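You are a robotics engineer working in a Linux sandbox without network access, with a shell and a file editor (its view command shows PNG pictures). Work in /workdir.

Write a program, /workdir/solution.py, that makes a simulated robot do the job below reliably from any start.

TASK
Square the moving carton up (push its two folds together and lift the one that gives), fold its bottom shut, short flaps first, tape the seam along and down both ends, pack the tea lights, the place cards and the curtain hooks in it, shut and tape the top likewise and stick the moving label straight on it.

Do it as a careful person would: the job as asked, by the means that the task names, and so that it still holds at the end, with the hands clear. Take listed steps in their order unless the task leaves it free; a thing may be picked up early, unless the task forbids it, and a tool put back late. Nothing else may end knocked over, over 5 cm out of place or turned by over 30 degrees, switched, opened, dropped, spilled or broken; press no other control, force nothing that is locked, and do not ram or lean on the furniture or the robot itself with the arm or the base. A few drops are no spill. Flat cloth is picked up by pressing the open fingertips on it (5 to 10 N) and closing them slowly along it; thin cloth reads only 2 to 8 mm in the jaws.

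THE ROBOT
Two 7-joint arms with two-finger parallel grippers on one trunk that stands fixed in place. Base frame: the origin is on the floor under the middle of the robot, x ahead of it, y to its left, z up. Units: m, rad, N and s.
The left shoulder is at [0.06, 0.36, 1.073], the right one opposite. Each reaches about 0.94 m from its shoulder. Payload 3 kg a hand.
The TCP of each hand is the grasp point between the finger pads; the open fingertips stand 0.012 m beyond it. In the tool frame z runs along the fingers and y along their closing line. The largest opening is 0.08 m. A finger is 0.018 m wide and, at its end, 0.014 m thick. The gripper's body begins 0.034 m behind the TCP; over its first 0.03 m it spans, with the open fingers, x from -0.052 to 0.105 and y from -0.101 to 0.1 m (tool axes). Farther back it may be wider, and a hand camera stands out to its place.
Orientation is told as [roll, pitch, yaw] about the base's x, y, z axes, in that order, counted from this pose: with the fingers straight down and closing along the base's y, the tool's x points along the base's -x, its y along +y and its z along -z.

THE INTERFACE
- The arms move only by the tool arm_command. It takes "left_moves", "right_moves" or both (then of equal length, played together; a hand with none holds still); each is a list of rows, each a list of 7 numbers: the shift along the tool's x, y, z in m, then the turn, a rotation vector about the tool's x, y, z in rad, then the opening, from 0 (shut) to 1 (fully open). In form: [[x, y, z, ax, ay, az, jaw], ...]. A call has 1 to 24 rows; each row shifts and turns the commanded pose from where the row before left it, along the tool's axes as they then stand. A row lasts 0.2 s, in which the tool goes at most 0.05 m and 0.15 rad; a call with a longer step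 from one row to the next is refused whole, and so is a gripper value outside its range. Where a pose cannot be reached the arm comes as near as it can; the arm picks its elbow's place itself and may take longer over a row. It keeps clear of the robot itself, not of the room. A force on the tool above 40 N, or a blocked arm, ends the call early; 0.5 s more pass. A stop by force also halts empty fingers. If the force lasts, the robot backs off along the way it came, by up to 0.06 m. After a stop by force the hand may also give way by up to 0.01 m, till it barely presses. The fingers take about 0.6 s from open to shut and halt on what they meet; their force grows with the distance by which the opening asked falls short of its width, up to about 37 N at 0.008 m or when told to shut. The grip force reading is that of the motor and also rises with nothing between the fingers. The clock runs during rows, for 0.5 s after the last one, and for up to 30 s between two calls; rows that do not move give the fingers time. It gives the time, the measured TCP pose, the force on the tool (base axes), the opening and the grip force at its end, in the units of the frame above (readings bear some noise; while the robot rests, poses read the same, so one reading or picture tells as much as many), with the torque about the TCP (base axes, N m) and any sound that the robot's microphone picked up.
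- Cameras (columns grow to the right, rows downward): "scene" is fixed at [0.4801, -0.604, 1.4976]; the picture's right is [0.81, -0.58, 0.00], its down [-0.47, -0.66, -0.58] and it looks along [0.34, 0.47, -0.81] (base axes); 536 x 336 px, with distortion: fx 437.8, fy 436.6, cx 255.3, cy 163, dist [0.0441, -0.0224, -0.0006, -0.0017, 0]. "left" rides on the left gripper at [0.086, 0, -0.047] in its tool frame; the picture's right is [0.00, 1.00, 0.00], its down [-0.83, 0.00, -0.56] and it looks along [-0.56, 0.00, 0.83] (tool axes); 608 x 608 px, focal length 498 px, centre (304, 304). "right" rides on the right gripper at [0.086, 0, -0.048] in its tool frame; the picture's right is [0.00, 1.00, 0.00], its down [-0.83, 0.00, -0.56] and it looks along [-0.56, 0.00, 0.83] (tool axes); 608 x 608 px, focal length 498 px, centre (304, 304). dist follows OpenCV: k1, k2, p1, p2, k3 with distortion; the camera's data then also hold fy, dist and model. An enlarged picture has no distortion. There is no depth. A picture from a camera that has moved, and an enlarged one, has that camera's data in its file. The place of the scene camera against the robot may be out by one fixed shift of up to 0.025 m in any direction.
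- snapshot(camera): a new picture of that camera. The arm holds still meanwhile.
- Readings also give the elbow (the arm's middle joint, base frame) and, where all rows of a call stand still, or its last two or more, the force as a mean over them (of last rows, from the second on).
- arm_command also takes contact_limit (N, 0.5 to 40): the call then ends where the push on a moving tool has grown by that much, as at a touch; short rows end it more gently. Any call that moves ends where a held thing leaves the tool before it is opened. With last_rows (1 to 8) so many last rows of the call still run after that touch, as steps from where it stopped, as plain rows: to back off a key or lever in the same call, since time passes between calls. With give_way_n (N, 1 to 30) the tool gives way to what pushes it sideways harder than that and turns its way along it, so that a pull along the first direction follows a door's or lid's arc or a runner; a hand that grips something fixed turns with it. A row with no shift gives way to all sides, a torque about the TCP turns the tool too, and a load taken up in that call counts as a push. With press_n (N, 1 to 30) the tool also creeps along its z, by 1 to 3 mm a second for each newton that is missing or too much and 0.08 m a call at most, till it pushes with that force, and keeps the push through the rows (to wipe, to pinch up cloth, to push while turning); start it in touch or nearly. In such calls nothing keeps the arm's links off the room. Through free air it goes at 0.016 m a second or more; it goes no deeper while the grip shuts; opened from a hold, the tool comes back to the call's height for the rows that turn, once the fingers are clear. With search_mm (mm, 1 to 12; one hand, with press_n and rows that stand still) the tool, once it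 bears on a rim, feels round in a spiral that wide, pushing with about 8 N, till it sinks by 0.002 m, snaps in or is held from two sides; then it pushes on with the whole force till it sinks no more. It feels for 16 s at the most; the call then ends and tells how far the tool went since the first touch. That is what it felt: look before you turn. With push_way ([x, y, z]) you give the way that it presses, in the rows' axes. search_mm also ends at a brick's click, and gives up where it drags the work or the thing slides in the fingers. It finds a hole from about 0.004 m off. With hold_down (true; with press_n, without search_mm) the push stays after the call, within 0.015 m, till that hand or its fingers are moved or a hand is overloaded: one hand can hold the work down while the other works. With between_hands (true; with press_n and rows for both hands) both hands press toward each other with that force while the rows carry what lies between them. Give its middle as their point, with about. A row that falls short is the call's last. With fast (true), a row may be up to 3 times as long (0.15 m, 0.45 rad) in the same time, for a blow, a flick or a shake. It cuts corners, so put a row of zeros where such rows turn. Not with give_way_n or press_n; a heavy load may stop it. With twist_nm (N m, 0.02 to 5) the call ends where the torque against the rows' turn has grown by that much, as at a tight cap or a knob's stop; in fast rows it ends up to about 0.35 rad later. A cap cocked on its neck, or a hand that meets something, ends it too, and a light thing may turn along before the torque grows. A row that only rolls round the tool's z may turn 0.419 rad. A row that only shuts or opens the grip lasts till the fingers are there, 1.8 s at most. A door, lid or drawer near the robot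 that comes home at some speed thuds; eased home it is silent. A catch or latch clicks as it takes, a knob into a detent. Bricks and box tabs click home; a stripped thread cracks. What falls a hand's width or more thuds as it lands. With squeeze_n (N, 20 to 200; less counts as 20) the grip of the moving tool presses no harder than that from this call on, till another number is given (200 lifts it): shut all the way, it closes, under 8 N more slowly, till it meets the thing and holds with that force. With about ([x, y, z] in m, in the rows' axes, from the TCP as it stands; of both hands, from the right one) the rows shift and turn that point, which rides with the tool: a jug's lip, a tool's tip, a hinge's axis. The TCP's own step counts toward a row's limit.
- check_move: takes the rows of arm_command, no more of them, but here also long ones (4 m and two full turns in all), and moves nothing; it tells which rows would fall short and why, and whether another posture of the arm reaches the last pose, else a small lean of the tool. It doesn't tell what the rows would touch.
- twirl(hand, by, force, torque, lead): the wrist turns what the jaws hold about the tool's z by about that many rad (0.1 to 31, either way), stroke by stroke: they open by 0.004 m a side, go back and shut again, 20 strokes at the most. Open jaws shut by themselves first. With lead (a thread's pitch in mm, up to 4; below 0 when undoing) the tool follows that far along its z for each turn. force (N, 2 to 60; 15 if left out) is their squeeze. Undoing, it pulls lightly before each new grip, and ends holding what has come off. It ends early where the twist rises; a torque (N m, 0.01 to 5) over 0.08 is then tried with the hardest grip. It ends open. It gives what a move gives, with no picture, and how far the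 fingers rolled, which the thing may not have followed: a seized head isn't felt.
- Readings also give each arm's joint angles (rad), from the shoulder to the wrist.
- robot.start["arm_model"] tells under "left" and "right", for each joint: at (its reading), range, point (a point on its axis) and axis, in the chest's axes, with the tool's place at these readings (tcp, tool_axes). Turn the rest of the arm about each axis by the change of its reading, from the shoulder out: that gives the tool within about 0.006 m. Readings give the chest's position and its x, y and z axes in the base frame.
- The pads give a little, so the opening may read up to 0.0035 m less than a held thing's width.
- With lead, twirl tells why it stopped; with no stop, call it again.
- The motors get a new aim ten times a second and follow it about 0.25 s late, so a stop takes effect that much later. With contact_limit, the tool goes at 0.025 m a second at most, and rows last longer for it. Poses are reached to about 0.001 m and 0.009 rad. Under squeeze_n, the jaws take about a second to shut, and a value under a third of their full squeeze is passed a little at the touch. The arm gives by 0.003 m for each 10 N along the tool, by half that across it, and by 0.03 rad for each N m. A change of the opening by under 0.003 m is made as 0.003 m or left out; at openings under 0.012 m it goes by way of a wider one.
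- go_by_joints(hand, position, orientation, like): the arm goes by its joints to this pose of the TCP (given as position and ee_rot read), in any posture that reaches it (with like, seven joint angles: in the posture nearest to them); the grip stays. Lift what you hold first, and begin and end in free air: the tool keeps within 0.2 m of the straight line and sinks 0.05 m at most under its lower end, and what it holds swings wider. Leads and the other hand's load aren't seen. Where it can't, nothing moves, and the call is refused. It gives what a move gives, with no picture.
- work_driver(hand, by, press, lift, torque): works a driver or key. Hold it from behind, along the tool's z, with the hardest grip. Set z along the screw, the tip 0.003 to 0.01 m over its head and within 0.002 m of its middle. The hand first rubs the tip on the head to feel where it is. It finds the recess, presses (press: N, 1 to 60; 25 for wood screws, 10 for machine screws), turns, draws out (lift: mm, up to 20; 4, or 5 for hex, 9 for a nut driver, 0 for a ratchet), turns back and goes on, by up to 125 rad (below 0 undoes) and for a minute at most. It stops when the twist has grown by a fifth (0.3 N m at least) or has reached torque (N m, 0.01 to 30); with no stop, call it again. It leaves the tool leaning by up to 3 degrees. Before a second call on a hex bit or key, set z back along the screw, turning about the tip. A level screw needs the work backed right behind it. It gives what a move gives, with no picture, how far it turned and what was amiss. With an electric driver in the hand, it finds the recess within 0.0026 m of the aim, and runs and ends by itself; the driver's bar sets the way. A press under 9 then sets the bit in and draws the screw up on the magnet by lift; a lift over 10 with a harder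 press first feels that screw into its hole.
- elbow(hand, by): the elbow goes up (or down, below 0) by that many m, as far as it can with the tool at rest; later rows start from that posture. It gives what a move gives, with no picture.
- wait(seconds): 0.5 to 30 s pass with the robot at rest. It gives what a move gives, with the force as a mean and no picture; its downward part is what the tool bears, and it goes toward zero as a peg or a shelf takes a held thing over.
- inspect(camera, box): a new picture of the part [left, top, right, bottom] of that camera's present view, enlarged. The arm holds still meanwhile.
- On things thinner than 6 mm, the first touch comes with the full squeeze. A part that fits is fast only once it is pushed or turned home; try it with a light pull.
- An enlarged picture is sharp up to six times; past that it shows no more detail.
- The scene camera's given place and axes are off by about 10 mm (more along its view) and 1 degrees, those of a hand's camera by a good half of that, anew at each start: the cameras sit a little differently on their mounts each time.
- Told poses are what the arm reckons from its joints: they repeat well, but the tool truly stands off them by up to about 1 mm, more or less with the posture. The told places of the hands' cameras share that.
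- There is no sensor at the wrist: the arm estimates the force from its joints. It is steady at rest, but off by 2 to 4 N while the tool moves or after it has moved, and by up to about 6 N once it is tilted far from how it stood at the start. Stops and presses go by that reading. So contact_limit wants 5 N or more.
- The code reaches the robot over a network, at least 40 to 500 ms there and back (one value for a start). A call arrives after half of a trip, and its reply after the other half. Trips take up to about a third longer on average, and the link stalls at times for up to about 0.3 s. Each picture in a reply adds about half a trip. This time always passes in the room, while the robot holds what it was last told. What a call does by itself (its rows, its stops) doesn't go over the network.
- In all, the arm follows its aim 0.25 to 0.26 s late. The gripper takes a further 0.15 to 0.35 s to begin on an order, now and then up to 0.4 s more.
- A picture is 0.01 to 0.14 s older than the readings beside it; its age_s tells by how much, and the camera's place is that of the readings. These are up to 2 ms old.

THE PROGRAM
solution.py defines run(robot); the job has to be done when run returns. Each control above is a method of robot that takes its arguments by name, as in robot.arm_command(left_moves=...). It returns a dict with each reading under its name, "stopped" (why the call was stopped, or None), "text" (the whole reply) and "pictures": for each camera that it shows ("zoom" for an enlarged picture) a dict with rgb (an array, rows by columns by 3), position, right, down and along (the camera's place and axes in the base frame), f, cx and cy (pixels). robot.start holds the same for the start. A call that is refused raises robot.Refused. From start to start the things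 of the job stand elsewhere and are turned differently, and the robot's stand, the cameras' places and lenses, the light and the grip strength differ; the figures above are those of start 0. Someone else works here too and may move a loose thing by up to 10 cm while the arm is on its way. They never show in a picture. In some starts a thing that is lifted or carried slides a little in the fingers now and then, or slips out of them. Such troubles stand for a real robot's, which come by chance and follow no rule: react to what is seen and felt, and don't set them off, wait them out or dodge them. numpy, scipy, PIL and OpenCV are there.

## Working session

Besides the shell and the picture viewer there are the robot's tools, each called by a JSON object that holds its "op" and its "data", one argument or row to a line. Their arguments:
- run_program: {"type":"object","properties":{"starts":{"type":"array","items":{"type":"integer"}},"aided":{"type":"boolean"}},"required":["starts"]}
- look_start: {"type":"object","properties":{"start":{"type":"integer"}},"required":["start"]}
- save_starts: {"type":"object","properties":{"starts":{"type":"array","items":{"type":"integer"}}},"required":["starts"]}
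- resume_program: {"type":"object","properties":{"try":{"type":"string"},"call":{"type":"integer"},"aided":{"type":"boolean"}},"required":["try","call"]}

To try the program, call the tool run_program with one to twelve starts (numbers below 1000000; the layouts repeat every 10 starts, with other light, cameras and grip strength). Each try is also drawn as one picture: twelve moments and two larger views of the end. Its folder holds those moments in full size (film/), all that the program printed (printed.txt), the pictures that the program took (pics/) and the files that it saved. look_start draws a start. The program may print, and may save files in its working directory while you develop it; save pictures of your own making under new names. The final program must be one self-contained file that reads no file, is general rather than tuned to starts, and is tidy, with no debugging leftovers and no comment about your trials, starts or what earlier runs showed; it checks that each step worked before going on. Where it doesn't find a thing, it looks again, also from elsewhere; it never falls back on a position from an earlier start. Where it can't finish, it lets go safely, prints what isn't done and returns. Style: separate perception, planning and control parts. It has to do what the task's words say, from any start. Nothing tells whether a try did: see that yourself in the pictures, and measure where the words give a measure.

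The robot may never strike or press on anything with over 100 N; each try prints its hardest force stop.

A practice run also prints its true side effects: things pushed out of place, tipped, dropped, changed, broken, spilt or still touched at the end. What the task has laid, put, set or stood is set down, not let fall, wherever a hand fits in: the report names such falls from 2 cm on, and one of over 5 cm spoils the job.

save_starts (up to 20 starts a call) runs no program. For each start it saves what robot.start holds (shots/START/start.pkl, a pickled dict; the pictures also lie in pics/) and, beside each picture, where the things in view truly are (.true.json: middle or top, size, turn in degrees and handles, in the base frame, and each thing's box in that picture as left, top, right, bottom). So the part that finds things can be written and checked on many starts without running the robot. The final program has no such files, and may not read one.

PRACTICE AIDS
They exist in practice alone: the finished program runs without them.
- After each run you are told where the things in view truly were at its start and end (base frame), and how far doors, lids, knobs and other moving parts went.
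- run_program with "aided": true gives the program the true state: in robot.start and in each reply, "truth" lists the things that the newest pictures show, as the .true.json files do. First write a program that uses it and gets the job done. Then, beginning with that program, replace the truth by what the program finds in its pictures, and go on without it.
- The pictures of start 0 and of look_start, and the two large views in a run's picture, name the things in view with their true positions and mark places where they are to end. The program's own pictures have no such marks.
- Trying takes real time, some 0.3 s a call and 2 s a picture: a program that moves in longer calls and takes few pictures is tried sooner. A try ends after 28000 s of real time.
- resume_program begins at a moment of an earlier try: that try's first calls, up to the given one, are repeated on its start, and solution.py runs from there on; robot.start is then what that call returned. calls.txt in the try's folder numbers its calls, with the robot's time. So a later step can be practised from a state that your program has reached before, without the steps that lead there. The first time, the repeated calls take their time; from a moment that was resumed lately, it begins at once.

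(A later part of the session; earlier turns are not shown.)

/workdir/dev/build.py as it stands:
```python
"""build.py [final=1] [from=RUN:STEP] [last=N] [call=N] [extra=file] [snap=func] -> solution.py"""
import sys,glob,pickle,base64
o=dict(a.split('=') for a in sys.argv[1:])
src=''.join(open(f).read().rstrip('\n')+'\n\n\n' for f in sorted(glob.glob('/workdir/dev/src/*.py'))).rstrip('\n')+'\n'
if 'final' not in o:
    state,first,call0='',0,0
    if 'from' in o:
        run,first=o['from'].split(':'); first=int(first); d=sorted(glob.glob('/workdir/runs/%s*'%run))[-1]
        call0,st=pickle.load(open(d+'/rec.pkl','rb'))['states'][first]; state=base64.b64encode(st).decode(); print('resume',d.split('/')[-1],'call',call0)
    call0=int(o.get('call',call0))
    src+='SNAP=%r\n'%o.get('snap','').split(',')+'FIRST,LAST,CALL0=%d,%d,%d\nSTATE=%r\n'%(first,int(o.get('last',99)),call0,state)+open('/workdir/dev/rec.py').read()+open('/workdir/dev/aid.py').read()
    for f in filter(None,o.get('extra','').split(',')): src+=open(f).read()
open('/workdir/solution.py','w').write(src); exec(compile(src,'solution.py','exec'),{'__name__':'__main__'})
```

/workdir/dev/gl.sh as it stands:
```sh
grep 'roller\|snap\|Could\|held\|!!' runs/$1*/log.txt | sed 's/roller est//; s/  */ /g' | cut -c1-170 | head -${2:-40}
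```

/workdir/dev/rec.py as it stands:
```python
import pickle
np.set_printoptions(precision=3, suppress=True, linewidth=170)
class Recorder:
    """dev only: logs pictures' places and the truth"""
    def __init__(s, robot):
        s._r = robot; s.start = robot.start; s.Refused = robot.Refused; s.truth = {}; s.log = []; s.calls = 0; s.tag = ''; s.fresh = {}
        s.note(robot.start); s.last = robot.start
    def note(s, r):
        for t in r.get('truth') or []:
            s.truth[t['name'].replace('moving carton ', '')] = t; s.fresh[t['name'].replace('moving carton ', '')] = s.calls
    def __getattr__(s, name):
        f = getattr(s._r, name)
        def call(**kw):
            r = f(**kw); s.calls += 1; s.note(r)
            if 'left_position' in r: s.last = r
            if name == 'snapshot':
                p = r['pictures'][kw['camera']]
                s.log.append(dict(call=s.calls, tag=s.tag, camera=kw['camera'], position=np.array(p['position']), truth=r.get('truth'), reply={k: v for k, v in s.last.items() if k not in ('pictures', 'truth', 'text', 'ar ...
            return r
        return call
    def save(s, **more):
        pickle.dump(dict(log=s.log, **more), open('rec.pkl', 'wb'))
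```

```bash
cd /workdir; sed -n 330,660p dev/src/4_job.py
```

```text
        self.arms.grip('right', 0.8)
        try:
            self.scene.gun = close_up()
        except (NotSeen, OutOfReach):
            views = []
            for target, azimuth, pitch, distance in GUN_SEARCH:
                self.arms.swing('right', viewpoint(target, azimuth - 4 * self.failures, pitch, distance))
                views += self.look('right')
            self.scene.gun = find_stray_gun(views, self.carton_boxes())
            with suppress(OutOfReach):
                self.scene.gun = close_up()

    def take_gun(self, grip):
        arms, pose = self.arms, self.scene.gun @ grip
        arms.move(right=[*turning_way('right', arms.aim['right'], raised(pose, 0.22)), raised(pose, 0.05)])
        arms.lower(right=pose)
        self.take('right', 'tape gun', 0.019, 0.025)
        self.gun_grip, self.weakness = grip, weakness(arms.grip_force('right'))
        if self.gun_home is None:
            self.gun_home = self.scene.gun
        arms.move(right=raised(pose, 0.02), speed=0.005)

    def take_gun_somehow(self, grips):
        grips = [grip for grip in grips if can_take_gun(self.scene.gun, grip, self.carton_boxes())]
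        ensure(grips, 'the hand cannot get at the gun')
        self.take_gun(grips[0])

    def turn_gun_over(self):
        """Lift the gun by its tail, so that it swings between the fingers, and lay it down the other way up."""
        arms = self.arms
        self.take_gun_somehow(TAIL_GRIPS)
        arms.move(right=raised(self.taken['right'], HANGING), speed=0.015)
        self.scene.gun = shift(self.scene.table_edge + 0.22, self.work[1, 3] - 0.3, GUN_HEIGHT) @ rz(-45)
        swing, descent = laying_over(self.scene.gun, self.gun_grip)
        self.taken['right'] = descent[-1]
        arms.move(right=[*turning_way('right', arms.aim['right'], swing[0]), *swing], speed=0.02, turn_speed=5)
        arms.move(right=descent, speed=0.01, hold=1)
        self.let_go('right')
        arms.move(right=raised(descent[-1], 0.2))
        self.see_gun()
        ensure(not upside_down(self.scene.gun), 'the gun still lies upside down')

    def lay_gun(self, goal, slack=0.02):
        """Lay the gun down at a place, from the hand or from where it lies."""
        def lies_within(limit):
            self.see_gun()
            distance, angle = apart(self.scene.gun @ GUN_GRIP, goal @ GUN_GRIP)
            return distance < limit and angle < 10

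        if 'right' not in self.taken:
            if lies_within(slack):
                return
            if upside_down(self.scene.gun):
                self.turn_gun_over()
            self.take_gun_somehow([grip for grip in GUN_GRIPS if can_take_gun(goal, grip)])
            if self.carton:
                self.arms.move(right=raised(self.taken['right'], 0.25), speed=0.025, slack=0.02)
        self.scene.gun = goal
        self.set_down('right', goal @ self.gun_grip)
        ensure(lies_within(0.02), 'it does not lie in its place')

    def gun(self, x, height, slant, twist=0.0, creep=0.0):
        """The right hand's pose for a station of the gun."""
        return gun_at(self.carton.face, x, height, slant) @ shift(y=-creep) @ self.gun_grip @ rz(twist)

    def check_gun_grip(self):
        """Look from the left at how the gun sits in the right hand, and allow for it."""
        arms = self.arms
        arms.grip('left', 1.0)
        arms.swing('left', viewpoint(apply(self.carton.face, (0.08, 0, 0.11)), -42, 29, 0.42))
        self.gun_grip = inv(find_held_gun(self.look('left'), arms.pose('right'), GUN_GRIP)) @ arms.pose('right')
        self.taken['right'] = self.scene.gun @ self.gun_grip
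        distance, angle = apart(self.gun_grip, GUN_GRIP)
        ensure(distance < 0.015 and angle < 10, 'the gun has slid too far in the fingers')

    def lift_gun(self):
        """Raise the gun till its roller is well over the carton, even if it hangs askew in the jaws."""
        hand = self.arms.aim['right']
        height = place(inv(self.carton.face) @ hand @ inv(self.gun_grip))[2]
        self.arms.move(right=raised(hand, max(0.09 - height, 0)), speed=0.015, slack=0.02)

    def withdraw_gun(self):
        """Bring the gun out to the right, the arm in its usual posture."""
        arms = self.arms
        arms.move(right=shift(y=-0.2) @ self.gun(0.0, 0.09, 40), speed=0.03, slack=0.02)
        arms.swing('right', raised(arms.aim['right'], 0.02))

    # -- taping

    def draw_gun(self, stations):
        """Roll the gun through some stations and tell what was heard."""
        self.arms.move(right=[self.gun(*station) for station in stations], speed=0.004, turn_speed=3, hold=1, slack=None)
        return self.arms.listen()

    def start_tape(self):
        """While the left hand holds the long flaps shut, roll the tape up the far end and onto the seam."""
        arms, face = self.arms, self.carton.face
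        first = min(*self.carton.upper[LEFT:], 42)
        arms.move(left=[shift(y=0.08) @ long_flap_hold(face, first, 0.07)[0], long_flap_hold(face, first, 0.05),
                        long_flap_hold(face, first, 0.012)])
        arms.move(left=[long_flap_hold(face, angle) for angle in span(first, 90, 8)] + [long_flap_hold(face, 90, -0.008)],
                  speed=0.005, hold=2)
        arms.move(right=[self.gun(*station) for station in TAPE_APPROACH], speed=0.02)
        arms.listen()
        touch = self.draw_gun(TAPE_TOUCH)
        # With the roller held by the wall, the hand takes out a droop, lest the gun's tail catch on the camera.
        self.gun_grip = between(self.gun_grip, frame(place(self.gun_grip), GUN_GRIP[:3, :3]), self.weakness)
        start, wall, edge = map(self.draw_gun, far_strokes(self.weakness))
        ensure(pry(arms.gap('right')) < 23, 'the roller is caught behind the edge')
        arms.move(left=[long_flap_hold(face, 90, 0.05), shift(y=0.1) @ long_flap_hold(face, 90, 0.12)[0]], speed=0.03)
        return all('rip' in heard for heard in (touch + start, wall, edge)) and 'snap' not in edge

    def finish_tape(self):
        """While the left hand holds the carton, roll the tape along the seam and down the near end, and part it."""
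        arms, face = self.arms, self.carton.face
        arms.move(left=[shift(y=0.08) @ side_hold(face, 0.1), side_hold(face, 0.02)], jaws={'left': 1.0})
        arms.move(left=side_hold(face, -0.009), speed=0.005, hold=2)
        *seam, edge = map(self.draw_gun, seam_strokes(self.weakness))
        ensure(pry(arms.gap('right')) < 6, 'the gun hangs askew in the jaws')
        wall = self.draw_gun(near_stroke(self.weakness))
        arms.move(right=[self.gun(*station) for station in TAPE_PARTING], speed=0.012, hold=2)
        ensure('snap' in wall + arms.listen(), 'the tape did not part')
        arms.move(left=[side_hold(face, 0.03), shift(y=0.08) @ side_hold(face, 0.1)])
        return all('rip' in heard for heard in (*seam, wall)) and not any('snap' in heard for heard in (*seam, edge))

    def tape(self):
        """Tape is heard to rip off the roll wherever it sticks, and to snap where the strip ends."""
        arms = self.arms
        self.see_gun()
        if apart(self.scene.gun, self.gun_aside)[1] > 45 or not can_take_gun(self.scene.gun, GUN_GRIP, self.carton.boxes()):
            self.lay_gun(self.gun_aside)
        self.take_gun(GUN_GRIP)
        arms.move(right=raised(arms.aim['right'], 0.18), speed=0.025)
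        arms.move(right=[shift(y=-0.15) @ self.gun(0.08, 0.12, 40), self.gun(END + 0.012, 0.08, 75),
                         self.gun(END + 0.012, 0.08, UPRIGHT)], speed=0.03, turn_speed=6, hold=1)
        self.check_gun_grip()
        self.glance({})
        started = self.start_tape()
        with suppress(NotSeen):
            self.glance(SHUT)
        finished = self.finish_tape()
        self.carton = self.carton.folded(SHUT)
        self.withdraw_gun()
        ensure(started and finished, 'the strip did not stick all the way')
        self.glance({})
        self.at_work(lambda views: find(views, 'tape', self.carton.top, 0.012, 2), ['left'])

    # -- turning over

    def roll_twice(self):
        """Two quarter turns between both hands; the carton rests on its end in between."""
        arms, work, tight = self.arms, self.work, -0.006
        ground = self.carton.pose @ shift(z=-STANDING)
        arms.together([wall_grip(ground, 0, *offsets) for offsets in ((0.1, 0.04), (0, 0.03), (0, 0.008))],
                      jaws=dict.fromkeys(HANDS, 0.5))
        arms.together([wall_grip(ground, 0, 0, tight)], speed=0.005, hold=2)
        arms.require_squeeze(7)
        arms.together([wall_grip(ground, 0, 0.012, tight), wall_grip(work, 0, 0.012, tight)], speed=0.01)
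        arms.together([wall_grip(work, roll, 0.012, tight) for roll in span(10, 90, 10)] + [wall_grip(work, 90, 0, tight)],
                      speed=0.01, turn_speed=6, hold=2)
        arms.together([wall_grip(work, 90, 0, 0.012)], speed=0.01)
        arms.together([wall_grip(work, 90, 0, 0.012, True)])
        arms.together([wall_grip(work, 90, 0, tight, True)], speed=0.005, hold=2)
        arms.require_squeeze(7)
        arms.together([wall_grip(work, roll, 0.012, tight, True) for roll in span(90, 180, 10)], speed=0.01, turn_speed=6)
        self.carton = Carton(work @ shift(z=CLOSED), self.carton.corner, lower=self.carton.upper)
        arms.together([wall_grip(work, 180, 0, tight, True)], speed=0.005, hold=2)
        arms.together([wall_grip(work, 180, 0, 0.02, True)], speed=0.01)
        arms.together([wall_grip(work, 180, 0.18, 0.04, True)])

    def turn_over(self):
        if not any(self.see_carton().lower):
            self.roll_twice()
            self.see_carton()

    # -- packing

    def splay(self):
        """Bend the long flaps outward, so that the hand fits into the carton."""
        self.bring_near('tea lights')
        arms, face = self.arms, self.see_carton().face
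        arms.together([splay_grip(face, *spot) for spot in ((0.1, 0.16), (0.055, 0.11), (0.055, 0.06))],
                      jaws=dict.fromkeys(HANDS, 0.0))
        arms.together([splay_grip(face, *spot) for spot in ((0.08, 0.06), (0.10, 0.056), (0.115, 0.048), (0.128, 0.036))],
                      speed=0.01, hold=2)
        arms.together([splay_grip(face, 0.10, 0.06), splay_grip(face, 0.10, 0.16)], speed=0.02)
        ensure(max(self.see_carton(SPLAYED).upper[LEFT:]) < -15, 'they spring back')

    def see_packs(self, wanted):
        """Find the wanted pack again, and the others as far as they show."""
        packs, board, others = self.scene.packs, self.scene.board, [feeder_box(self.scene.label), *self.carton.boxes()]

        def near_their_places(views):
            for name in packs.keys() - {wanted}:
                with suppress(NotSeen):
                    packs[name] = find_pack(views, name, packs[name], 0.12, 90, others)
            return require_footing(find_pack(views, wanted, packs[wanted], 0.12, 90, others), board)

        middle = apply(board.pose, (-0.09, 0, 0))
        try:
            packs[wanted] = self.seek(near_their_places, middle, ['left'])
        except NotSeen:
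            middle = (middle + place(self.work)) / 2
            packs[wanted] = self.seek(lambda views: find_stray_pack(views, wanted, middle, board, others), middle)

    def pick(self, name, hand, pose):
        """Take a pack, after a look from close above, and make sure that it sits in the grip as planned."""
        arms, seen = self.arms, self.scene.packs[name]
        if hand == 'right':
            arms.swing('left', ASIDE)
        else:
            arms.swing('right', vantage('right', place(self.work) + 0.14 * Z, *LOOKOUTS[0]))
        arms.swing(hand, raised(pose, 0.22))
        arms.move(**{hand: raised(pose, 0.085)}, jaws={hand: 1.0}, hold=1)
        pack = self.scene.packs[name] = find_pack(self.look(hand, scale=0.4), name, seen, 0.06, 45, ())
        ensure(apart(pack.pose, seen.pose)[0] < 0.012, f'the {name} have been moved')
        pose, width = pack.pose @ inv(seen.pose) @ pose, pack.size[1]
        arms.move(**{hand: (raised(pose, 0.04), (width + 0.02) / OPENING)}, speed=0.015)
        arms.lower(**{hand: pose})
        self.take(hand, name, width - 0.004, width + 0.003 + 0.02 * abs(pose[2, 1]))
        held = find_gripped_pack(self.look(hand, scale=0.25), name, pack)
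        ensure(abs(apply(inv(pack.pose), place(held))[0]) < 0.012, f'the {name} are off the middle of the grip')

    def bring_near(self, name):
        """See to it that the right hand can take a pack from beside the spread flaps, and tell that grasp."""
        for relays_left in (2, 1, 0):
            self.see_packs(name)
            others, flaps = self.scene.obstacles(without=name), self.carton.folded(SPLAYED).boxes()
            grasp = plan_grasp(STOWING_GRASPS, self.scene.packs[name], others + flaps)
            if grasp:
                return grasp
            grasp = plan_grasp(ALL_GRASPS, self.scene.packs[name], others + self.carton.boxes(), 0.003 - 0.002 * self.failures)
            ensure(grasp and relays_left, f'the hands cannot get at the {name}')
            self.pick(name, *grasp)
            hand, pack = grasp[0], self.scene.packs[name]
            goal = plan_relay(hand, pack, self.taken[hand], self.scene.board, others[1:] + flaps)
            self.arms.move(**{hand: raised(self.taken[hand], 0.11)}, speed=0.025)
            self.set_down(hand, goal.pose @ inv(pack.pose) @ self.taken[hand])
            self.scene.packs[name] = goal

    def stow(self, name, under):
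        arms, size = self.arms, self.scene.packs[name].size
        path = stow_path(self.carton, size, under)
        above = raised(self.taken['right'], path[0][2, 3] - self.taken['right'][2, 3])
        arms.move(right=[above, *turning_way('right', above, path[0])], speed=0.03, turn_speed=6)
        arms.move(right=path[1:], speed=0.01, turn_speed=4.5, hold=1)
        self.let_go('right', 0.009)
        arms.move(right=[path[-1] @ shift(z=-0.018), *path[-3::-1]], speed=0.015, turn_speed=6)

    def lies_inside(self, name, under):
        """Whether the pack shows in the carton, at its near end or on the pile in its middle."""
        size = self.scene.packs[name].size
        spot = shift(-0.065 if under is None else 0, 0, PLY / 2 - SHORT_HINGE + (under or 0) + size[2] / 2)
        guess = Box(self.carton.pose @ spot @ rz(90), size)
        with suppress(NotSeen):
            return bool(self.at_work(lambda views: find_pack(views, name, guess, 0.07, 90, self.carton.boxes())))
        return False

    def pack(self, name):
        """The first pack goes to the near end; the others are piled up in the middle, where the hand fits."""
        under = sum(size[2] - 0.002 for size in list(self.packed.values())[1:]) if self.packed else None
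        if not (self.failures and self.lies_inside(name, under)):
            self.pick(name, *self.bring_near(name))
            self.stow(name, under)
            self.see_carton()
            ensure(self.lies_inside(name, under), 'they do not show in the carton')
        self.packed[name] = self.scene.packs.pop(name).size

    # -- labelling

    def peel_label(self):
        arms = self.arms
        arms.move(left=viewpoint(place(self.scene.label), -20 - 10 * self.failures, 46, 0.3), jaws={'left': 1.0}, hold=1)
        self.scene.label = find(self.look('left', scale=0.7), 'label', self.scene.label, 0.1, 25)
        end = self.scene.label @ shift(-LABEL_SIZE[0] / 2)
        arms.move(left=[label_grip(end, -0.025, 0.1), label_grip(end, -0.025, 0)], jaws={'left': 0.35})
        arms.move(left=label_grip(end, 0.011, 0), speed=0.01)
        arms.move(left=(label_grip(end, 0.011, 0.006), 0.0), speed=0.002)
        self.take('left', 'label', 0.0001, 0.012)
        self.has_label = True
        arms.move(left=label_grip(end, 0.068, 0.115, 48), speed=0.005)
        arms.move(left=label_grip(end, 0.0, 0.2), speed=0.025)

    def lay_label(self, surface):
        """Lay the label's free end down, pin it with the right hand and let the other end go."""
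        arms = self.arms
        arms.move(left=[label_grip(surface, 0.006, 0.14), label_grip(surface, 0.006, 0.095)], speed=0.025, hold=2)
        arms.swing('right', label_dab(surface @ shift(y=-0.2), 0.05, 0.1))
        arms.move(left=[label_grip(surface, *spot) for spot in LABEL_LAYING], speed=0.005, hold=2)
        arms.move(right=[label_dab(surface, 0.05, 0.05), label_dab(surface, 0.03, 0.01)], jaws={'right': 0.4}, speed=0.03)
        arms.move(right=label_dab(surface, 0.03, -0.004), speed=0.004, hold=2)
        del self.taken['left']
        self.has_label = False
        arms.move(left=[(label_grip(surface, -0.037, 0.026), 0.1), (label_grip(surface, -0.036, 0.03), 0.2)],
                  speed=0.005, hold=3)
        arms.move(left=label_grip(surface, -0.065, 0.03), speed=0.003)
        arms.move(left=[shift(y=0.15) @ label_grip(surface, -0.065, 0.04), shift(y=0.22) @ label_grip(surface, -0.065, 0.14)],
                  speed=0.03)
        arms.swing('left', ASIDE)

    def press_label(self, surface):
        arms = self.arms
        for x in (0.045, 0.015, -0.015, -0.045):
            arms.move(right=[raised(arms.aim['right'], 0.012), label_dab(surface, x, 0.008)], speed=0.015)
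            arms.move(right=label_dab(surface, x, -0.004), speed=0.004, hold=1)
        arms.move(right=raised(arms.aim['right'], 0.15))

    def label(self):
        surface = self.see_carton().top @ shift(y=0.04)
        if not self.has_label:
            self.peel_label()
        self.lay_label(surface)
        self.press_label(surface)
        stuck = self.at_work(lambda views: find(views, 'label', surface, 0.04, 20))
        if apart(stuck, surface)[1] > 5:
            print('The label is not quite straight.')


def run(robot):
    Job(robot).do()
```

```bash
cd /workdir; cat dev/src/3_control.py; cat dev/src/0b_models.py
```

```text
# ---------------------------------------------------------------------------
# Control
# ---------------------------------------------------------------------------

class OutOfReach(Trouble):
    """The robot refused a move."""


class Slipped(Trouble):
    """A held thing left the fingers."""


class Arms:
    """Moves the hands along waypoints and tells when they do not get there."""

    ZERO_AXES = np.diag([-1.0, 1.0, -1.0])
    ROWS_PER_CALL = 24

    def __init__(self, robot):
        self.robot = robot
        self.reply = robot.start
        self.posture = {hand: list(robot.start[hand + '_joint angles']) for hand in HANDS}
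        self.aim = {hand: self.pose(hand) for hand in HANDS}
        self.jaw = {hand: min(1.0, self.gap(hand) / OPENING) for hand in HANDS}
        self.adrift = set()
        self.heard = ''

    def pose(self, hand):
        turn = Rotation.from_euler('xyz', self.reply[hand + '_ee_rot']).as_matrix()
        return frame(self.reply[hand + '_position'], turn @ self.ZERO_AXES)

    def gap(self, hand):
        return self.reply[hand + '_finger_gap']

    def grip_force(self, hand):
        return self.reply[hand + '_grasp_force']

    def force(self, hand):
        return np.array(self.reply[hand + '_force'], float)

    def _order(self, control, **arguments):
        """Give the robot an order and tell why it was stopped, if it was."""
        try:
            self.reply = control(**arguments)
        except self.robot.Refused as refusal:
            raise OutOfReach(f'the robot refused: {refusal}') from refusal
        self.heard += ' '.join(line for line in self.reply['text'].splitlines() if 'heard' in line)
        return self.reply['stopped']

    def listen(self):
        """The sounds since the last call of this method."""
        heard, self.heard = self.heard, ''
        return heard

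    def _stations(self, paths, speed, turn_speed):
        """For each hand its pose and its jaw, at first and after each row; the hands keep in step."""
        stations = {hand: [(self.aim[hand], self.jaw[hand])] for hand in paths}
        for index in range(max(map(len, paths.values()))):
            legs = {}
            for hand, path in paths.items():
                (start, jaw), goal = stations[hand][-1], path[min(index, len(path) - 1)]
                legs[hand] = (start, jaw), goal if isinstance(goal, tuple) else (goal, jaw)
            count = max(np.divide(apart(start, goal), (speed, turn_speed)).max() for (start, _), (goal, _) in legs.values())
            for hand, ((start, first_jaw), (goal, jaw)) in legs.items():
                stations[hand] += [(between(start, goal, share), first_jaw + share * (jaw - first_jaw))
                                   for share in span(0, max(count, 1), 1)[1:] / max(count, 1)]
        return stations

    def _play(self, stations, options):
        """Lead the hands through their stations in one call, and tell why it was stopped, if it was."""
        rows = {hand + '_moves': [np.r_[place(inv(start) @ goal), turn_between(start, goal), np.clip(jaw, 0, 1)].tolist()
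                                  for (start, _), (goal, jaw) in itertools.pairwise(way)] for hand, way in stations.items()}
        stopped = self._order(self.robot.arm_command, **rows, **options)
        for hand, way in stations.items():
            self.aim[hand], self.jaw[hand] = way[-1]
        return stopped

    def move(self, left=None, right=None, speed=0.045, turn_speed=8.0, hold=0, jaws=None, slack=0.005, **options):
        """Follow waypoints, each a pose or (pose, jaw); the speeds are per row.

        With a contact_limit it returns whether a touch ended the move. Any other stop raises Trouble,
        and so does a hand that strays on the way or, unless the slack is None, falls short at the end.
        """
        paths = {hand: path if isinstance(path, list) else [path]
                 for hand, path in zip(HANDS, (left, right)) if path is not None}
        for hand, jaw in (jaws or {}).items():
            self.jaw[hand] = jaw
            paths.setdefault(hand, [self.aim[hand]])
        stations = {hand: way + way[-1:] * hold for hand, way in self._stations(paths, speed, turn_speed).items()}
        count = max(map(len, stations.values())) - 1
        for rows in np.array_split(np.arange(count), -(-count // self.ROWS_PER_CALL)):
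            if rows[0]:
                self._require_arrival(paths, 0.03)
            stopped = self._play({hand: way[rows[0]:rows[-1] + 2] for hand, way in stations.items()}, options)
            if stopped:
                self._settle(HANDS)
                if 'contact_limit' in options and 'as much as was asked' in stopped:
                    return True
                raise (Slipped if 'left the tool' in stopped else Trouble)(f'the arm stopped: {stopped}')
        if 'press_n' in options:
            self._settle(paths)
        elif slack:
            self.aim.update({hand: self.pose(hand) for hand in self.adrift & paths.keys()})
            self.adrift -= paths.keys()
            self._require_arrival(paths, slack)
        return False

    def _require_arrival(self, hands, slack):
        for hand in hands:
            distance, angle = apart(self.pose(hand), self.aim[hand])
            load = norm(self.force(hand))
            if distance > slack + 0.0008 * load or angle > 600 * slack + 0.4 * load:
                self._settle(hands)
                raise Trouble(f'the {hand} hand fell short by {distance:.3f} m and {angle:.0f} degrees')

    def together(self, grips, **options):
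        """Move both hands through waypoints that give a pose for each."""
        self.move(*([grip[hand] for grip in grips] for hand in HANDS), **options)

    def lower(self, **goals):
        """Go the last bit toward a thing, where nothing should be in the way."""
        if self.move(**goals, speed=0.005, contact_limit=8):
            raise Trouble('something is in the way of the hand')

    def require_squeeze(self, least):
        """Make sure that the hands press on something between them."""
        across = unit(place(self.pose('left')) - place(self.pose('right')))
        if (self.force('left') - self.force('right')) @ across / 2 < least:
            raise Trouble('the hands do not have the carton between them')

    def _settle(self, hands):
        """Go on from where the hands stand; since a load shifts them, do so once more after the next move."""
        for hand in hands:
            self.aim[hand] = self.pose(hand)
            self.adrift.add(hand)

    def trim(self):
        """With both hands at rest in free air, take up what they stand off their aims."""
        self.aim = {hand: self.pose(hand) for hand in HANDS}

    def grip(self, hand, jaw):
        """Open or shut the fingers and tell the gap that they come to."""
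        self.move(jaws={hand: jaw}, hold=3)
        return self.gap(hand)

    def swing(self, hand, pose):
        """Go to a pose in free air by the joints, in the arm's usual posture."""
        if np.allclose(pose, self.aim[hand]):
            return
        angles = Rotation.from_matrix(pose[:3, :3] @ self.ZERO_AXES).as_euler('xyz')
        stopped = self._order(self.robot.go_by_joints, hand=hand, position=place(pose).tolist(),
                              orientation=angles.tolist(), like=self.posture[hand])
        if stopped:
            self._settle([hand])
            raise Trouble(f'the arm stopped: {stopped}')
        self.aim[hand] = pose
        self.adrift.discard(hand)

    def wait(self, seconds):
        self._order(self.robot.wait, seconds=seconds)

    def picture(self, hand):
        return self.robot.snapshot(camera=hand)['pictures'][hand]


# ---------------------------------------------------------------------------
# What the things and the hands measure
# ---------------------------------------------------------------------------

TABLE = 0.74
BOARD_SIZE = (0.35, 0.26, 0.009)
BOARD_TOP = TABLE + BOARD_SIZE[2]
PACK_SIZES = {'tea lights': (0.082, 0.042, 0.042), 'place cards': (0.095, 0.052, 0.030),
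              'curtain hooks': (0.075, 0.045, 0.034)}
PACK_COLOURS = {'tea lights': 'teal', 'place cards': 'white', 'curtain hooks': 'yellow'}
LABEL_SIZE = (0.114, 0.076)
LABEL_HEIGHT = 0.824

# The carton: between the middles of its walls, and from the middle of a wall to its hinges.
LENGTH, WIDTH, FLAP, PLY = 0.223, 0.164, 0.080, 0.0035
LONG_HINGE, SHORT_HINGE, FACE = 0.051, 0.047, 0.049
STANDING, CLOSED = LONG_HINGE + FLAP, LONG_HINGE + PLY / 2
FLAT_WIDTH = 0.383
FLAPS = NEAR, FAR, LEFT, RIGHT = range(4)

# The tape gun, from the middle of its roller; it lies on its side, the handle toward -y.
ROLLER_RADIUS, ROLL_RADIUS, ROLL_CENTRE = 0.012, 0.0545, (-0.0605, -0.106)
HANDLE = (-0.045, -0.023), (-0.295, -0.166), (-0.017, 0.017)
PLATE = (-0.076, -0.076), (-0.076, -0.182), (-0.019, -0.182), (-0.008, -0.048), (0.003, -0.003), (-0.007, 0.003)
GRIP_SPOT, GUN_HEIGHT = (-0.034, -0.185), TABLE + 0.029
HUB = shift(*ROLL_CENTRE)

OPENING, TIP, FINGER = 0.08, 0.012, 0.009
SHOULDER = {hand: np.array([0.06, 0.36 * SIDE[hand], 1.073]) for hand in HANDS}
CAMERA = shift(0.086, 0, -0.047) @ ry(-34.26) @ rz(90)


def hand_boxes(pose, gap, fingers=True):
    parts = [((-0.024, 0.024), (-0.101, 0.101), (-0.105, -0.034)),
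             ((-0.052, 0.0), (-0.018, 0.018), (-0.080, -0.042)),
             ((0.0, 0.112), (-0.018, 0.018), (-0.080, -0.047)),
             ((-0.047, 0.047), (-0.047, 0.047), (-0.300, -0.105))]
    for side in (1, -1) if fingers else ():
        parts.append(((-FINGER, FINGER), (side * gap / 2, side * (gap / 2 + 0.014)), (-0.008, TIP)))
        parts.append(((-0.011, 0.011), (side * gap / 2, side * (gap / 2 + 0.024)), (-0.034, -0.008)))
    return [box_from(pose, *part) for part in parts]


def gun_boxes(pose):
    """Boxes that cover the handle, the roll and the head."""
    hub = pose @ HUB
    roll = [box_from(hub @ rz(turn), (-0.052, 0.052), (-0.0215, 0.0215), (-0.029, 0.024))
            for turn in (0, 45, 90, 135)]
    return [box_from(pose, *HANDLE), box_from(pose, (-0.05, 0.012), (-0.06, 0.012), (-0.029, 0.026)),
            Box(hub, (0.028, 0.028, 0.058)), *roll]


def feeder_box(label):
    return box_from(label, (-0.034, 0.086), (-0.060, 0.060), (BOARD_TOP - LABEL_HEIGHT, 0))


def label_box(label):
    return Box(label, (*LABEL_SIZE, 0.0004))


@dataclass(frozen=True)
class Carton:
    """The opened carton: x runs along its seam and z toward the flaps called upper."""

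    pose: np.ndarray
    corner: float = 90.0
    upper: tuple = (0.0, 0.0, 0.0, 0.0)
    lower: tuple = (0.0, 0.0, 0.0, 0.0)

    @property
    def face(self):
        """The middle of the plane in which the upper flaps are hinged."""
        return self.pose @ shift(z=FACE)

    @property
    def loose_flaps(self):
        """The upper flaps that are neither pressed flat nor caught under a long one."""
        free = FLAPS if max(self.upper[LEFT:]) < 25 else (LEFT, RIGHT)
        return [flap for flap in free if self.upper[flap] < 89]

    @property
    def top(self):
        """The middle of the outside of the shut upper flaps."""
        return self.pose @ shift(z=CLOSED)

    def folded(self, angles):
        return replace(self, upper=tuple(angles.get(flap, old) for flap, old in enumerate(self.upper)))

    def wall(self, flap):
        """A wall's middle, with x along it and y inward, and its length."""
        if flap in (NEAR, FAR):
            side = 1 if flap == FAR else -1
            return self.pose @ shift(side * LENGTH / 2) @ rz(self.corner + 90 - 90 * side), WIDTH
        side = 1 if flap == LEFT else -1
        middle = side * WIDTH / 2 * np.array([cos(self.corner), sin(self.corner)])
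        return self.pose @ shift(*middle) @ rz(90 + 90 * side), LENGTH

    def flap_box(self, flap, end=1):
        wall, length = self.wall(flap)
        hinge = SHORT_HINGE if flap in (NEAR, FAR) else LONG_HINGE
        angle = (self.upper if end > 0 else self.lower)[flap]
        half = length / 2 - (0.0055 if flap in (NEAR, FAR) else 0.0015)
        return box_from(wall @ shift(z=end * hinge) @ rx(-end * angle),
                        (-half, half), (-PLY / 2, PLY / 2), (0, end * FLAP))

    def boxes(self):
        walls = []
        for flap in FLAPS:
            wall, length = self.wall(flap)
            height = 2 * (SHORT_HINGE if flap in (NEAR, FAR) else LONG_HINGE)
            walls.append(Box(wall, (length + (-PLY if flap in (NEAR, FAR) else PLY), PLY, height)))
        return walls + [self.flap_box(flap, end) for end in (1, -1) for flap in FLAPS]


@dataclass
class Scene:
    """What lies on the table besides the carton."""

    table_edge: float
    board: Box
    label: np.ndarray
    gun: np.ndarray
    packs: dict

    def obstacles(self, without=None):
        packs = [box for name, box in self.packs.items() if name != without]
        gun = [] if without == 'gun' else gun_boxes(self.gun)
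        return [self.board, feeder_box(self.label), label_box(self.label), *gun, *packs]
```

```bash
cd /workdir; export OMP_NUM_THREADS=1 OPENBLAS_NUM_THREADS=1; bash dev/gl.sh 111_start41 60 | cut -c1-220; cat dev/gunlog.py; cat dev/fin.py; cat dev/gs.py
```

```text
 held gun p1 s0.78 [ 0. -2.8 -18.7] -5.9 true [ 0. -3. -19.2] -5.9
 (116 0 -46) slant 84.6 gap 0.0226 22N true (125 -47) slant 82.0 y 1 1 q4 1.38 off -1.3 M -1.15 cx 0.656 F[ 2 0 -3] rip
 (106 -1 -44) slant 86.7 gap 0.0236 22N true (124 -46) slant 81.6 y -4 3 q4 1.40 off -1.4 M -1.14 cx 0.656 F[ 1 2 -1] 
 (63 4 -31) slant 100.1 gap 0.0292 22N true (124 -47) slant 81.5 y -3 3 q4 1.41 off -1.9 M -1.41 cx 0.656 F[ 3 -1 -3] 
 (57 4 10) slant 93.3 gap 0.0298 21N true (123 1) slant 73.4 y -4 2 q4 1.55 off -1.7 M -1.46 cx 0.655 F[ 3 0 -3] rip, rip
 (65 2 15) slant 87.7 gap 0.0278 22N true (118 9) slant 71.8 y -4 3 q4 1.60 off -0.8 M -0.93 cx 0.657 F[2 0 0] 
 (66 -0 10) slant 80.1 gap 0.0275 21N true (117 10) slant 65.0 y -4 3 q4 1.71 off -0.6 M -0.82 cx 0.656 F[2 2 0] 
 (30 -0 11) slant 75.5 gap 0.0266 22N true (73 14) slant 62.8 y -4 4 q4 1.91 off -0.5 M -0.79 cx 0.657 F[ 0 -1 4] rip, rip
 (-14 -1 11) slant 75.5 gap 0.0263 22N true (27 14) slant 63.3 y -4 4 q4 2.07 off -0.6 M -0.80 cx 0.657 F[ 0 -1 4] rip, rip
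 (-58 -2 12) slant 75.3 gap 0.0262 22N true (-18 14) slant 63.6 y -4 2 q4 2.23 off -0.7 M -0.78 cx 0.657 F[-1 0 4] rip
 (-108 -0 10) slant 65.5 gap 0.0241 22N true (-84 14) slant 58.4 y -1 2 q4 2.51 off -0.5 M -0.67 cx 0.657 F[-2 1 3] rip, rip, rip
 (-136 -1 10) slant 52.1 gap 0.0222 22N true (-138 4) slant 53.7 y -1 1 q4 2.76 off 0.1 M -0.15 cx 0.657 F[-2 0 -2] rip
 (-137 -0 -8) slant 34.1 gap 0.0222 22N true (-134 -12) slant 34.8 y -1 1 q4 2.95 off 0.2 M -0.05 cx 0.657 F[-2 1 -1] 
 (-121 1 -10) slant 28.8 gap 0.0233 22N true (-126 -24) slant 33.5 y -0 0 q4 2.94 off 0.8 M 0.25 cx 0.657 F[-5 3 -2] rip
 (-98 0 26) slant 15.6 gap 0.0286 22N true (-125 -26) slant 33.5 y -0 0 q4 2.94 off 1.6 M 0.36 cx 0.658 F[-9 2 -3] rip
 (-98 -1 -4) slant 15.7 gap 0.0288 21N true (-124 -55) slant 33.2 y -0 -1 q4 2.93 off 1.6 M 0.54 cx 0.659 F[-10 1 -1] rip
 #187 finish_tape:1916 l F[-2 -2 20] e[ 1 0 12] snap
def gun_line(self):
    REC.snapshot(camera='scene'); face = self.carton.face; G = inv(face) @ self.arms.pose('right') @ inv(self.gun_grip)
    line = '     roller est (%.0f %.0f %.0f) slant %.1f gap %.4f %.0fN' % (*(place(G) * 1000), np.degrees(np.arctan2(-G[2, 1], G[0, 1])), self.arms.gap('right'), self.arms.grip_force('right'))
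    if REC.fresh.get('red tape gun') == REC.calls:
        t = REC.truth['red tape gun']; h, c = apply(inv(face), t['handles'][0]), apply(inv(face), t['centre'])
        def mk(p): return gun_at(np.eye(4), p[0], p[1], p[2] * 100)
        p = least_squares(lambda p: np.r_[(apply(mk(p), (-0.034, -0.2366, 0)) - h)[[0, 2]], (apply(mk(p), (-0.0512, -0.1431, 0)) - c)[[0, 2]]], [0, 0, 0.6]).x
        line += ' true (%.0f %.0f) slant %.1f y %.0f %.0f' % (p[0] * 1000, p[1] * 1000, p[2] * 100, h[1] * 1000, c[1] * 1000)
    line += ' q4 %.2f off %.1f M %.2f' % (self.arms.reply['right_joint angles'][3], np.degrees(turn_between(self.arms.aim['right'], self.arms.pose('right')))[2], self.arms.reply['right_torque'][1])
    t = REC.truth['moving carton']; print(line, 'cx', t['centre'][0], ' ' * 36)
def wrapped(f):
    def roll(self, *a, **k):
        r = f(self, *a, **k); n = len(LOG); gun_line(self); LOG[n:] = [LOG[-1][:-37] + ' F%s %s' % (np.round(self.arms.force('right')).astype(int), r.replace('heard: ', ''))]; return r
    return roll
Job.draw_gun = wrapped(Job.draw_gun)
def finale(job):
    C = job.carton; a = job.arms
    with suppress(Trouble):
        a.swing('right', viewpoint(apply(C.face, (-0.112, 0, -0.03)), 25, 30, 0.3)); job.look('right')
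    for az, pitch in ((150, 55), (135, 55), (120, 55), (110, 50)):
        with suppress(Trouble):
            a.swing('right', viewpoint(apply(C.face, (0.112, 0, -0.03)), az, pitch, 0.25)); job.look('right'); break
    with suppress(Trouble):
        a.swing('right', vantage('right', place(job.work) + 0.14 * Z, 55, 47))
import sys,re,glob
for a in sys.argv[2:]:
    print('==',a); out=[]
    for l in open(glob.glob('runs/%s_start%s'%(sys.argv[1],a))[0]+'/log.txt'):
        if 'held gun' in l:
            if out: print(' | '.join(out))
            out=['droop '+l.split()[-1]]
        elif 'roller est' in l:
            m=re.search(r'gap 0.0(\d+) (\d+)N(?: true \((\S+) (\S+)\) slant (\d+))?.* off (\S+) .*F\[.*\](.*)',l); g,N,x,z,s,off,snd=m.groups()
            if len(out)==1: out.append(N+'N')
            out.append('%s,%s s%s g%s o%s %s'%(x,z,s,g,off,snd.strip().replace('rip','r').replace('snap','S').replace(', ','')))
        elif l.startswith('Could not tape'): out.append('FAIL '+l.split(': ',1)[1][:30].strip())
    print(' | '.join(out))
```

```bash
cd /workdir; export OMP_NUM_THREADS=1 OPENBLAS_NUM_THREADS=1; cat dev/t44.py dev/t43.py; python3 dev/t44.py 111 41
```

```text
exec(open('dev/scn.py').read())
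def flatten(v,pose,x,y,px=1400):
    g=np.stack(np.meshgrid(np.arange(*x,1/px),np.arange(*y,1/px)[::-1]),-1); g=np.concatenate([g,g[...,:1]*0],-1)
    u=v.pixels(apply(pose,g)).astype(np.float32); return cv2.remap(v.rgb,u,None,cv2.INTER_CUBIC)
if 't44' in sys.argv[0]:
  ims=[]
  for s in sys.argv[2:]:
    R=Run('%s_start%s'%(sys.argv[1],s)); row=[]
    for q in Q(R,'find'):
        if q['name']=='tape':
            v=R.view(q['views'][0]); im=flatten(v,q['guess'],(-0.13,0.13),(-0.06,0.06),1250); cv2.putText(im,s+' '+R.log[q['views'][0]]['tag'][9:],(5,20),0,0.6,(0,255,255),2); row.append(im)
    ims+=row+[row[0]*0]*(len(row)%2)
  sheet(ims,4)
exec(open('dev/scn.py').read())
ims=[]
for s in sys.argv[2:]:
    R=Run('%s_start%s'%(sys.argv[1],s)); idx=[i for i,e in enumerate(R.log) if e['tag']=='finale']
    for i in idx:
        im=up(R.view(i).rgb)[90:520,90:520].copy(); cv2.putText(im,s,(5,25),0,0.9,(0,255,255),2); ims.append(im)
sheet(ims,int(os.environ.get('C',3)),int(os.environ.get('S',430)))
```

View /workdir/v/a.png

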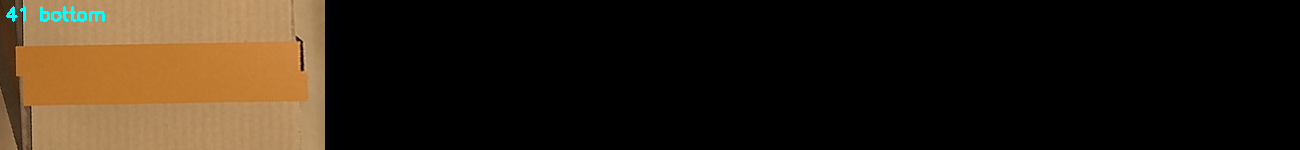

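```bash
cd /workdir; python3 dev/gs.py 109 41 78 33 27 | cut -c1-700; grep -h "held gun" runs/10[0-9]_*/log.txt | awk '{print $NF}' | sort -n | uniq -c | head -40
```

```text
== 41
droop -6.0 | 22N | 124,-49 s82 g294 o-2.0 r | 122,1 s74 g300 o-1.8 rr | 76,14 s62 g269 o-0.4 rr | 31,14 s62 g268 o-0.7 rr | -14,14 s62 g268 o-0.5 r | -67,20 s53 g268 o0.2 r | -105,23 s21 g268 o0.3  | -72,50 s0 g268 o0.1  | -73,33 s1 g268 o0.1  | FAIL the strip did not stick all th
droop -6.1 | 22N | 125,-49 s81 g296 o-1.9 Sr | 124,2 s73 g301 o-1.6 rr | 74,13 s62 g269 o-0.2 rr | 27,13 s63 g268 o0.1 rr | -19,13 s63 g268 o0.1 r | -66,21 s52 g268 o0.1 r | -105,25 s21 g268 o0.5  | -73,48 s1 g268 o0.4  | -74,33 s1 g268 o0.4  | FAIL the strip did not stick all th
droop -5.6 | 22N | 125,-49 s81 g298 o-1.9 Sr | 124,1 s73 g302 o-1.7 rr | 76,14 s62 g269 o-0.3 rr | 29,13 s62 g268 o-0.4 rr | -16,13 s62 g268 o-0.3 rr | -66,20 s52 g268 o0.1 r | -104,26 s20 g268 o0.2  | -73,47 s1 g268 o0.2  | -72,34 s0 g268 o0.2  | FAIL the strip did not stick all th
droop -6.4 | 22N | 123,-50 s81 g295 o-1.9 Sr | 122,1 s74 g301 o-1.8 rr | 76,14 s62 g269 o-0.6 rr | 29,13 s62 g268 o-0.6 rr | -15,14 s62 g268 o-0.2 r | -65,20 s52 g268 o0.1  | -102,26 s20 g268 o0.4  | -72,50 s0 g268 o0.1  | -72,35 s0 g268 o0.1  | FAIL the strip did not stick all th
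droop -6.2 | 22N | 126,-49 s81 g294 o-1.9 Sr | 122,2 s74 g300 o-1.7 rrr | 74,13 s62 g269 o-0.4 r | 31,14 s62 g268 o-0.7 rr | -15,14 s62 g268 o-0.3 r | -65,21 s52 g268 o0.1  | -103,26 s20 g268 o0.1  | -70,50 s0 g268 o0.1  | -71,34 s1 g268 o0.1  | FAIL the strip did not stick all th
droop -5.8 | 22N | 123,-50 s82 g299 o-2.0 Sr | 124,1 s73 g304 o-1.8 rr | 76,14 s62 g270 o-0.5 rr | 28,13 s62 g269 o-0.4 rr | -15,14 s62 g268 o-0.4 r | -64,21 s52 g268 o0.2 r | -104,25 s20 g268 o0.2  | -72,50 s0 g268 o0.4  | -72,37 s0 g268 o0.1  | FAIL the strip did not stick all th
== 78
droop -6.5 | 21N | 125,-49 s81 g304 o-2.0 r | 124,2 s73 g310 o-1.8 rr | 76,14 s62 g264 o-0.7 rr | 26,14 s64 g260 o-0.8 r | -18,14 s63 g260 o-0.9 rr | -84,13 s58 g245 o-0.1 rrr | -134,-15 s36 g226 o0.2 r | -122,-54 s34 g307 o1.6 rr | -122,-69 s34 g307 o1.6 
droop -6.0 | 21N | 126,-50 s81 g310 o-1.9 r | 124,2 s73 g313 o-1.7 rrr | 80,13 s61 g270 o-0.6 rr | 34,13 s61 g270 o-0.7 rr | -13,13 s62 g270 o-0.2 rr | -64,18 s52 g267 o0.0 r | -132,-17 s35 g226 o0.1 rr | -123,-59 s36 g316 o1.6 rrSr | -123,-74 s36 g316 o1.4 r | FAIL the strip did not stick all th | FAIL the arm stopped: stopped in ro
droop -5.5 | 21N | 127,-49 s80 g307 o-1.8 r | 127,2 s72 g313 o-1.4 rrr | 74,13 s63 g264 o-0.3 r | 29,13 s63 g264 o-0.6 rr | -19,12 s63 g264 o-0.4 r | -85,13 s59 g242 o-0.2 rrrr | -137,-18 s37 g226 o0.4 r | -123,-54 s34 g304 o1.6 rrSr | -122,-68 s34 g304 o1.7 r | FAIL the strip did not stick all th
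droop -6.3 | 21N | 125,-50 s81 g307 o-2.0 r | 124,1 s73 g316 o-1.7 rr | 79,13 s61 g273 o-0.5 rr | 33,13 s61 g270 o-0.8 rr | -14,12 s62 g270 o-0.6 r | -64,18 s52 g267 o0.2 r | -130,-16 s35 g223 o0.0 Srr | -123,-60 s36 g319 o1.7 rSr | -124,-76 s37 g319 o1.6 r | FAIL the strip did not stick all th
droop -6.5 | 21N | 126,-50 s81 g307 o-2.0 r | 124,1 s73 g316 o-1.6 rr | 77,13 s62 g267 o-0.5 rr | 30,12 s62 g267 o-0.7 rr | -13,13 s62 g267 o-0.7 r | -80,13 s58 g248 o-0.5 rrrr | -134,-16 s35 g223 o0.2 r | -125,-57 s35 g313 o1.6 rrSr | -125,-72 s35 g313 o1.4 r | FAIL the strip did not stick all th | FAIL the arm stopped: stopped in ro
== 33
droop -0.9 | 24N | 125,-50 s81 g278 o-1.8 r | 122,0 s74 g285 o-1.8 rr | 73,13 s63 g262 o-0.7 rr | 27,13 s63 g259 o-1.3 rr | -19,14 s63 g259 o-1.0 r | -86,14 s58 g243 o-0.3 rrrr | -135,-13 s35 g221 o0.1 r | -126,-53 s35 g285 o1.4 rr | -124,-68 s34 g285 o1.5  | FAIL the arm stopped: stopped in ro
droop -0.8 | 24N | 125,-51 s81 g278 o-1.9 thudthudr | 125,0 s73 g285 o-1.6 rr | 71,13 s63 g262 o-0.5 rrr | 24,13 s64 g256 o-0.8 r | -21,13 s64 g256 o-0.9 rr | -86,12 s59 g240 o-0.5 rrr | -134,-13 s34 g221 o0.0 r | -123,-50 s34 g282 o1.2 rr | -123,-65 s33 g282 o1.2 Sr
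== 27
droop -0.1 | 25N | 125,-49 s81 g269 o-2.0 r | 123,0 s74 g274 o-1.7 rr | 72,14 s63 g262 o-0.4 rrr | 23,14 s64 g258 o-0.5 r | -20,14 s64 g258 o-0.6 rr | -87,14 s59 g240 o-0.3 rrr | -132,-10 s34 g221 o-0.1 r | -125,-52 s35 g279 o1.5 rr | -125,-67 s35 g279 o1.5 
droop 0.1 | 25N | 124,-50 s82 g269 o-1.9 r | 122,2 s74 g274 o-1.4 rrr | 68,13 s64 g258 o-0.1 rr | 22,13 s64 g255 o-0.4 r | -22,13 s64 g255 o-0.5 rr | -90,13 s60 g236 o-0.4 rrr | -131,-9 s34 g219 o-0.0 r | -124,-51 s34 g275 o2.0 rrSr | -124,-67 s34 g275 o2.0 r | FAIL the strip did not stick all th
droop -0.0 | 25N | 126,-49 s81 g269 o-2.1 r | 125,2 s73 g275 o-1.5 rrr | 70,13 s64 g258 o-0.5 rr | 24,13 s64 g255 o-0.8 r | -22,13 s64 g255 o-0.6 rr | -89,12 s60 g236 o-0.3 rrr | -133,-12 s35 g223 o0.1 r | -121,-47 s33 g270 o1.6 rr | -122,-62 s33 g270 o1.6 Sr
      1 -17.8
      1 -10.8
      1 -7.1
      4 -6.5
      2 -6.4
      1 -6.3
      1 -6.2
      2 -6.1
      3 -6.0
      1 -5.9
      2 -5.8
      1 -5.6
      1 -5.5
      1 -5.3
      1 -1.7
      1 -0.9
      1 -0.8
      1 -0.5
      1 -0.3
      1 -0.1
      2 -0.0
      4 0.1
      1 0.3
      1 0.6
      1 28.4
      1 28.6
      1 28.7
      1 28.9
      1 29.0
      1 29.1
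```

```bash
cd /workdir; grep -B6 -A3 "Could not tape.*arm stopped" runs/109_start33/log.txt | cut -c1-200 | head -30; grep -h "Could not" runs/109_*/log.txt | cut -c1-170 | sort | uniq -c
```

```text
   #458 fold_long_flaps:1763  l F[2 3 6] e[1 0 3] 
  carton p136,137 s0.69 (0.658 -0.224 0.793|-1) moved (0 -1 0.2) c89 [86 86 53 50] err (1 -0 0.3) c+0 [-2, '', 1, 0] tilt 90
== 19 tape the top (call 464, 1140 s)
  tape gun p138 r0.12 s0.79 moved (0 -0 -0.0) err (-98 71 0.1)
   #470 take:1615  gap 0.0221 
   !! #472 the arm stopped: stopped in row 6 (right hand): the held thing left the tool; the commanded pose is now the measured one ['tape:1905'] [ 0.5  0.   0.2  1.7  0.   1.3 -0.3] [-0.5  0.6  0.   
Could not tape the top: the arm stopped: stopped in row 6 (right hand): the held thing left the tool; the commanded pose is now the measured one
  carton p139,140 s0.70 (0.658 -0.224 0.793|-1) moved (-0 0 0.0) c88 [86 86 53 50] err (1 -0 0.3) c+0 [-2, '', 1, 0] tilt 90
  tape gun p141 r0.12 s0.30 NOTSEEN err (-104 104 -14.9)
  tape gun p142,143,144 r0.40 s0.28 NOTSEEN 
      1 Could not pack the curtain hooks: the arm stopped: stopped in row 12 (right hand): the held thing left the tool; the commanded pose is now the measured one
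      1 Could not pack the curtain hooks: the arm stopped: stopped in row 7 (left hand): the held thing left the tool; the commanded pose is now the measured one
      2 Could not pack the curtain hooks: the fingers missed the curtain hooks
      1 Could not pack the place cards: something is in the way of the hand
      1 Could not pack the place cards: the arm stopped: stopped in row 8 (right hand): the held thing left the tool; the commanded pose is now the measured one
      6 Could not tape the bottom: the strip did not stick all the way
      1 Could not tape the top: the arm stopped: stopped in row 4 (right hand): the held thing left the tool; the commanded pose is now the measured one
      1 Could not tape the top: the arm stopped: stopped in row 6 (right hand): the held thing left the tool; the commanded pose is now the measured one
      1 Could not tape the top: the arm stopped: stopped in row 8 (right hand): the held thing left the tool; the commanded pose is now the measured one
      6 Could not tape the top: the strip did not stick all the way
```

```bash
cd /workdir; export OMP_NUM_THREADS=1 OPENBLAS_NUM_THREADS=1; python3 dev/build.py extra=dev/gunlog.py,dev/fin.py; wc -l solution.py
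```

```text
2303 solution.py
```

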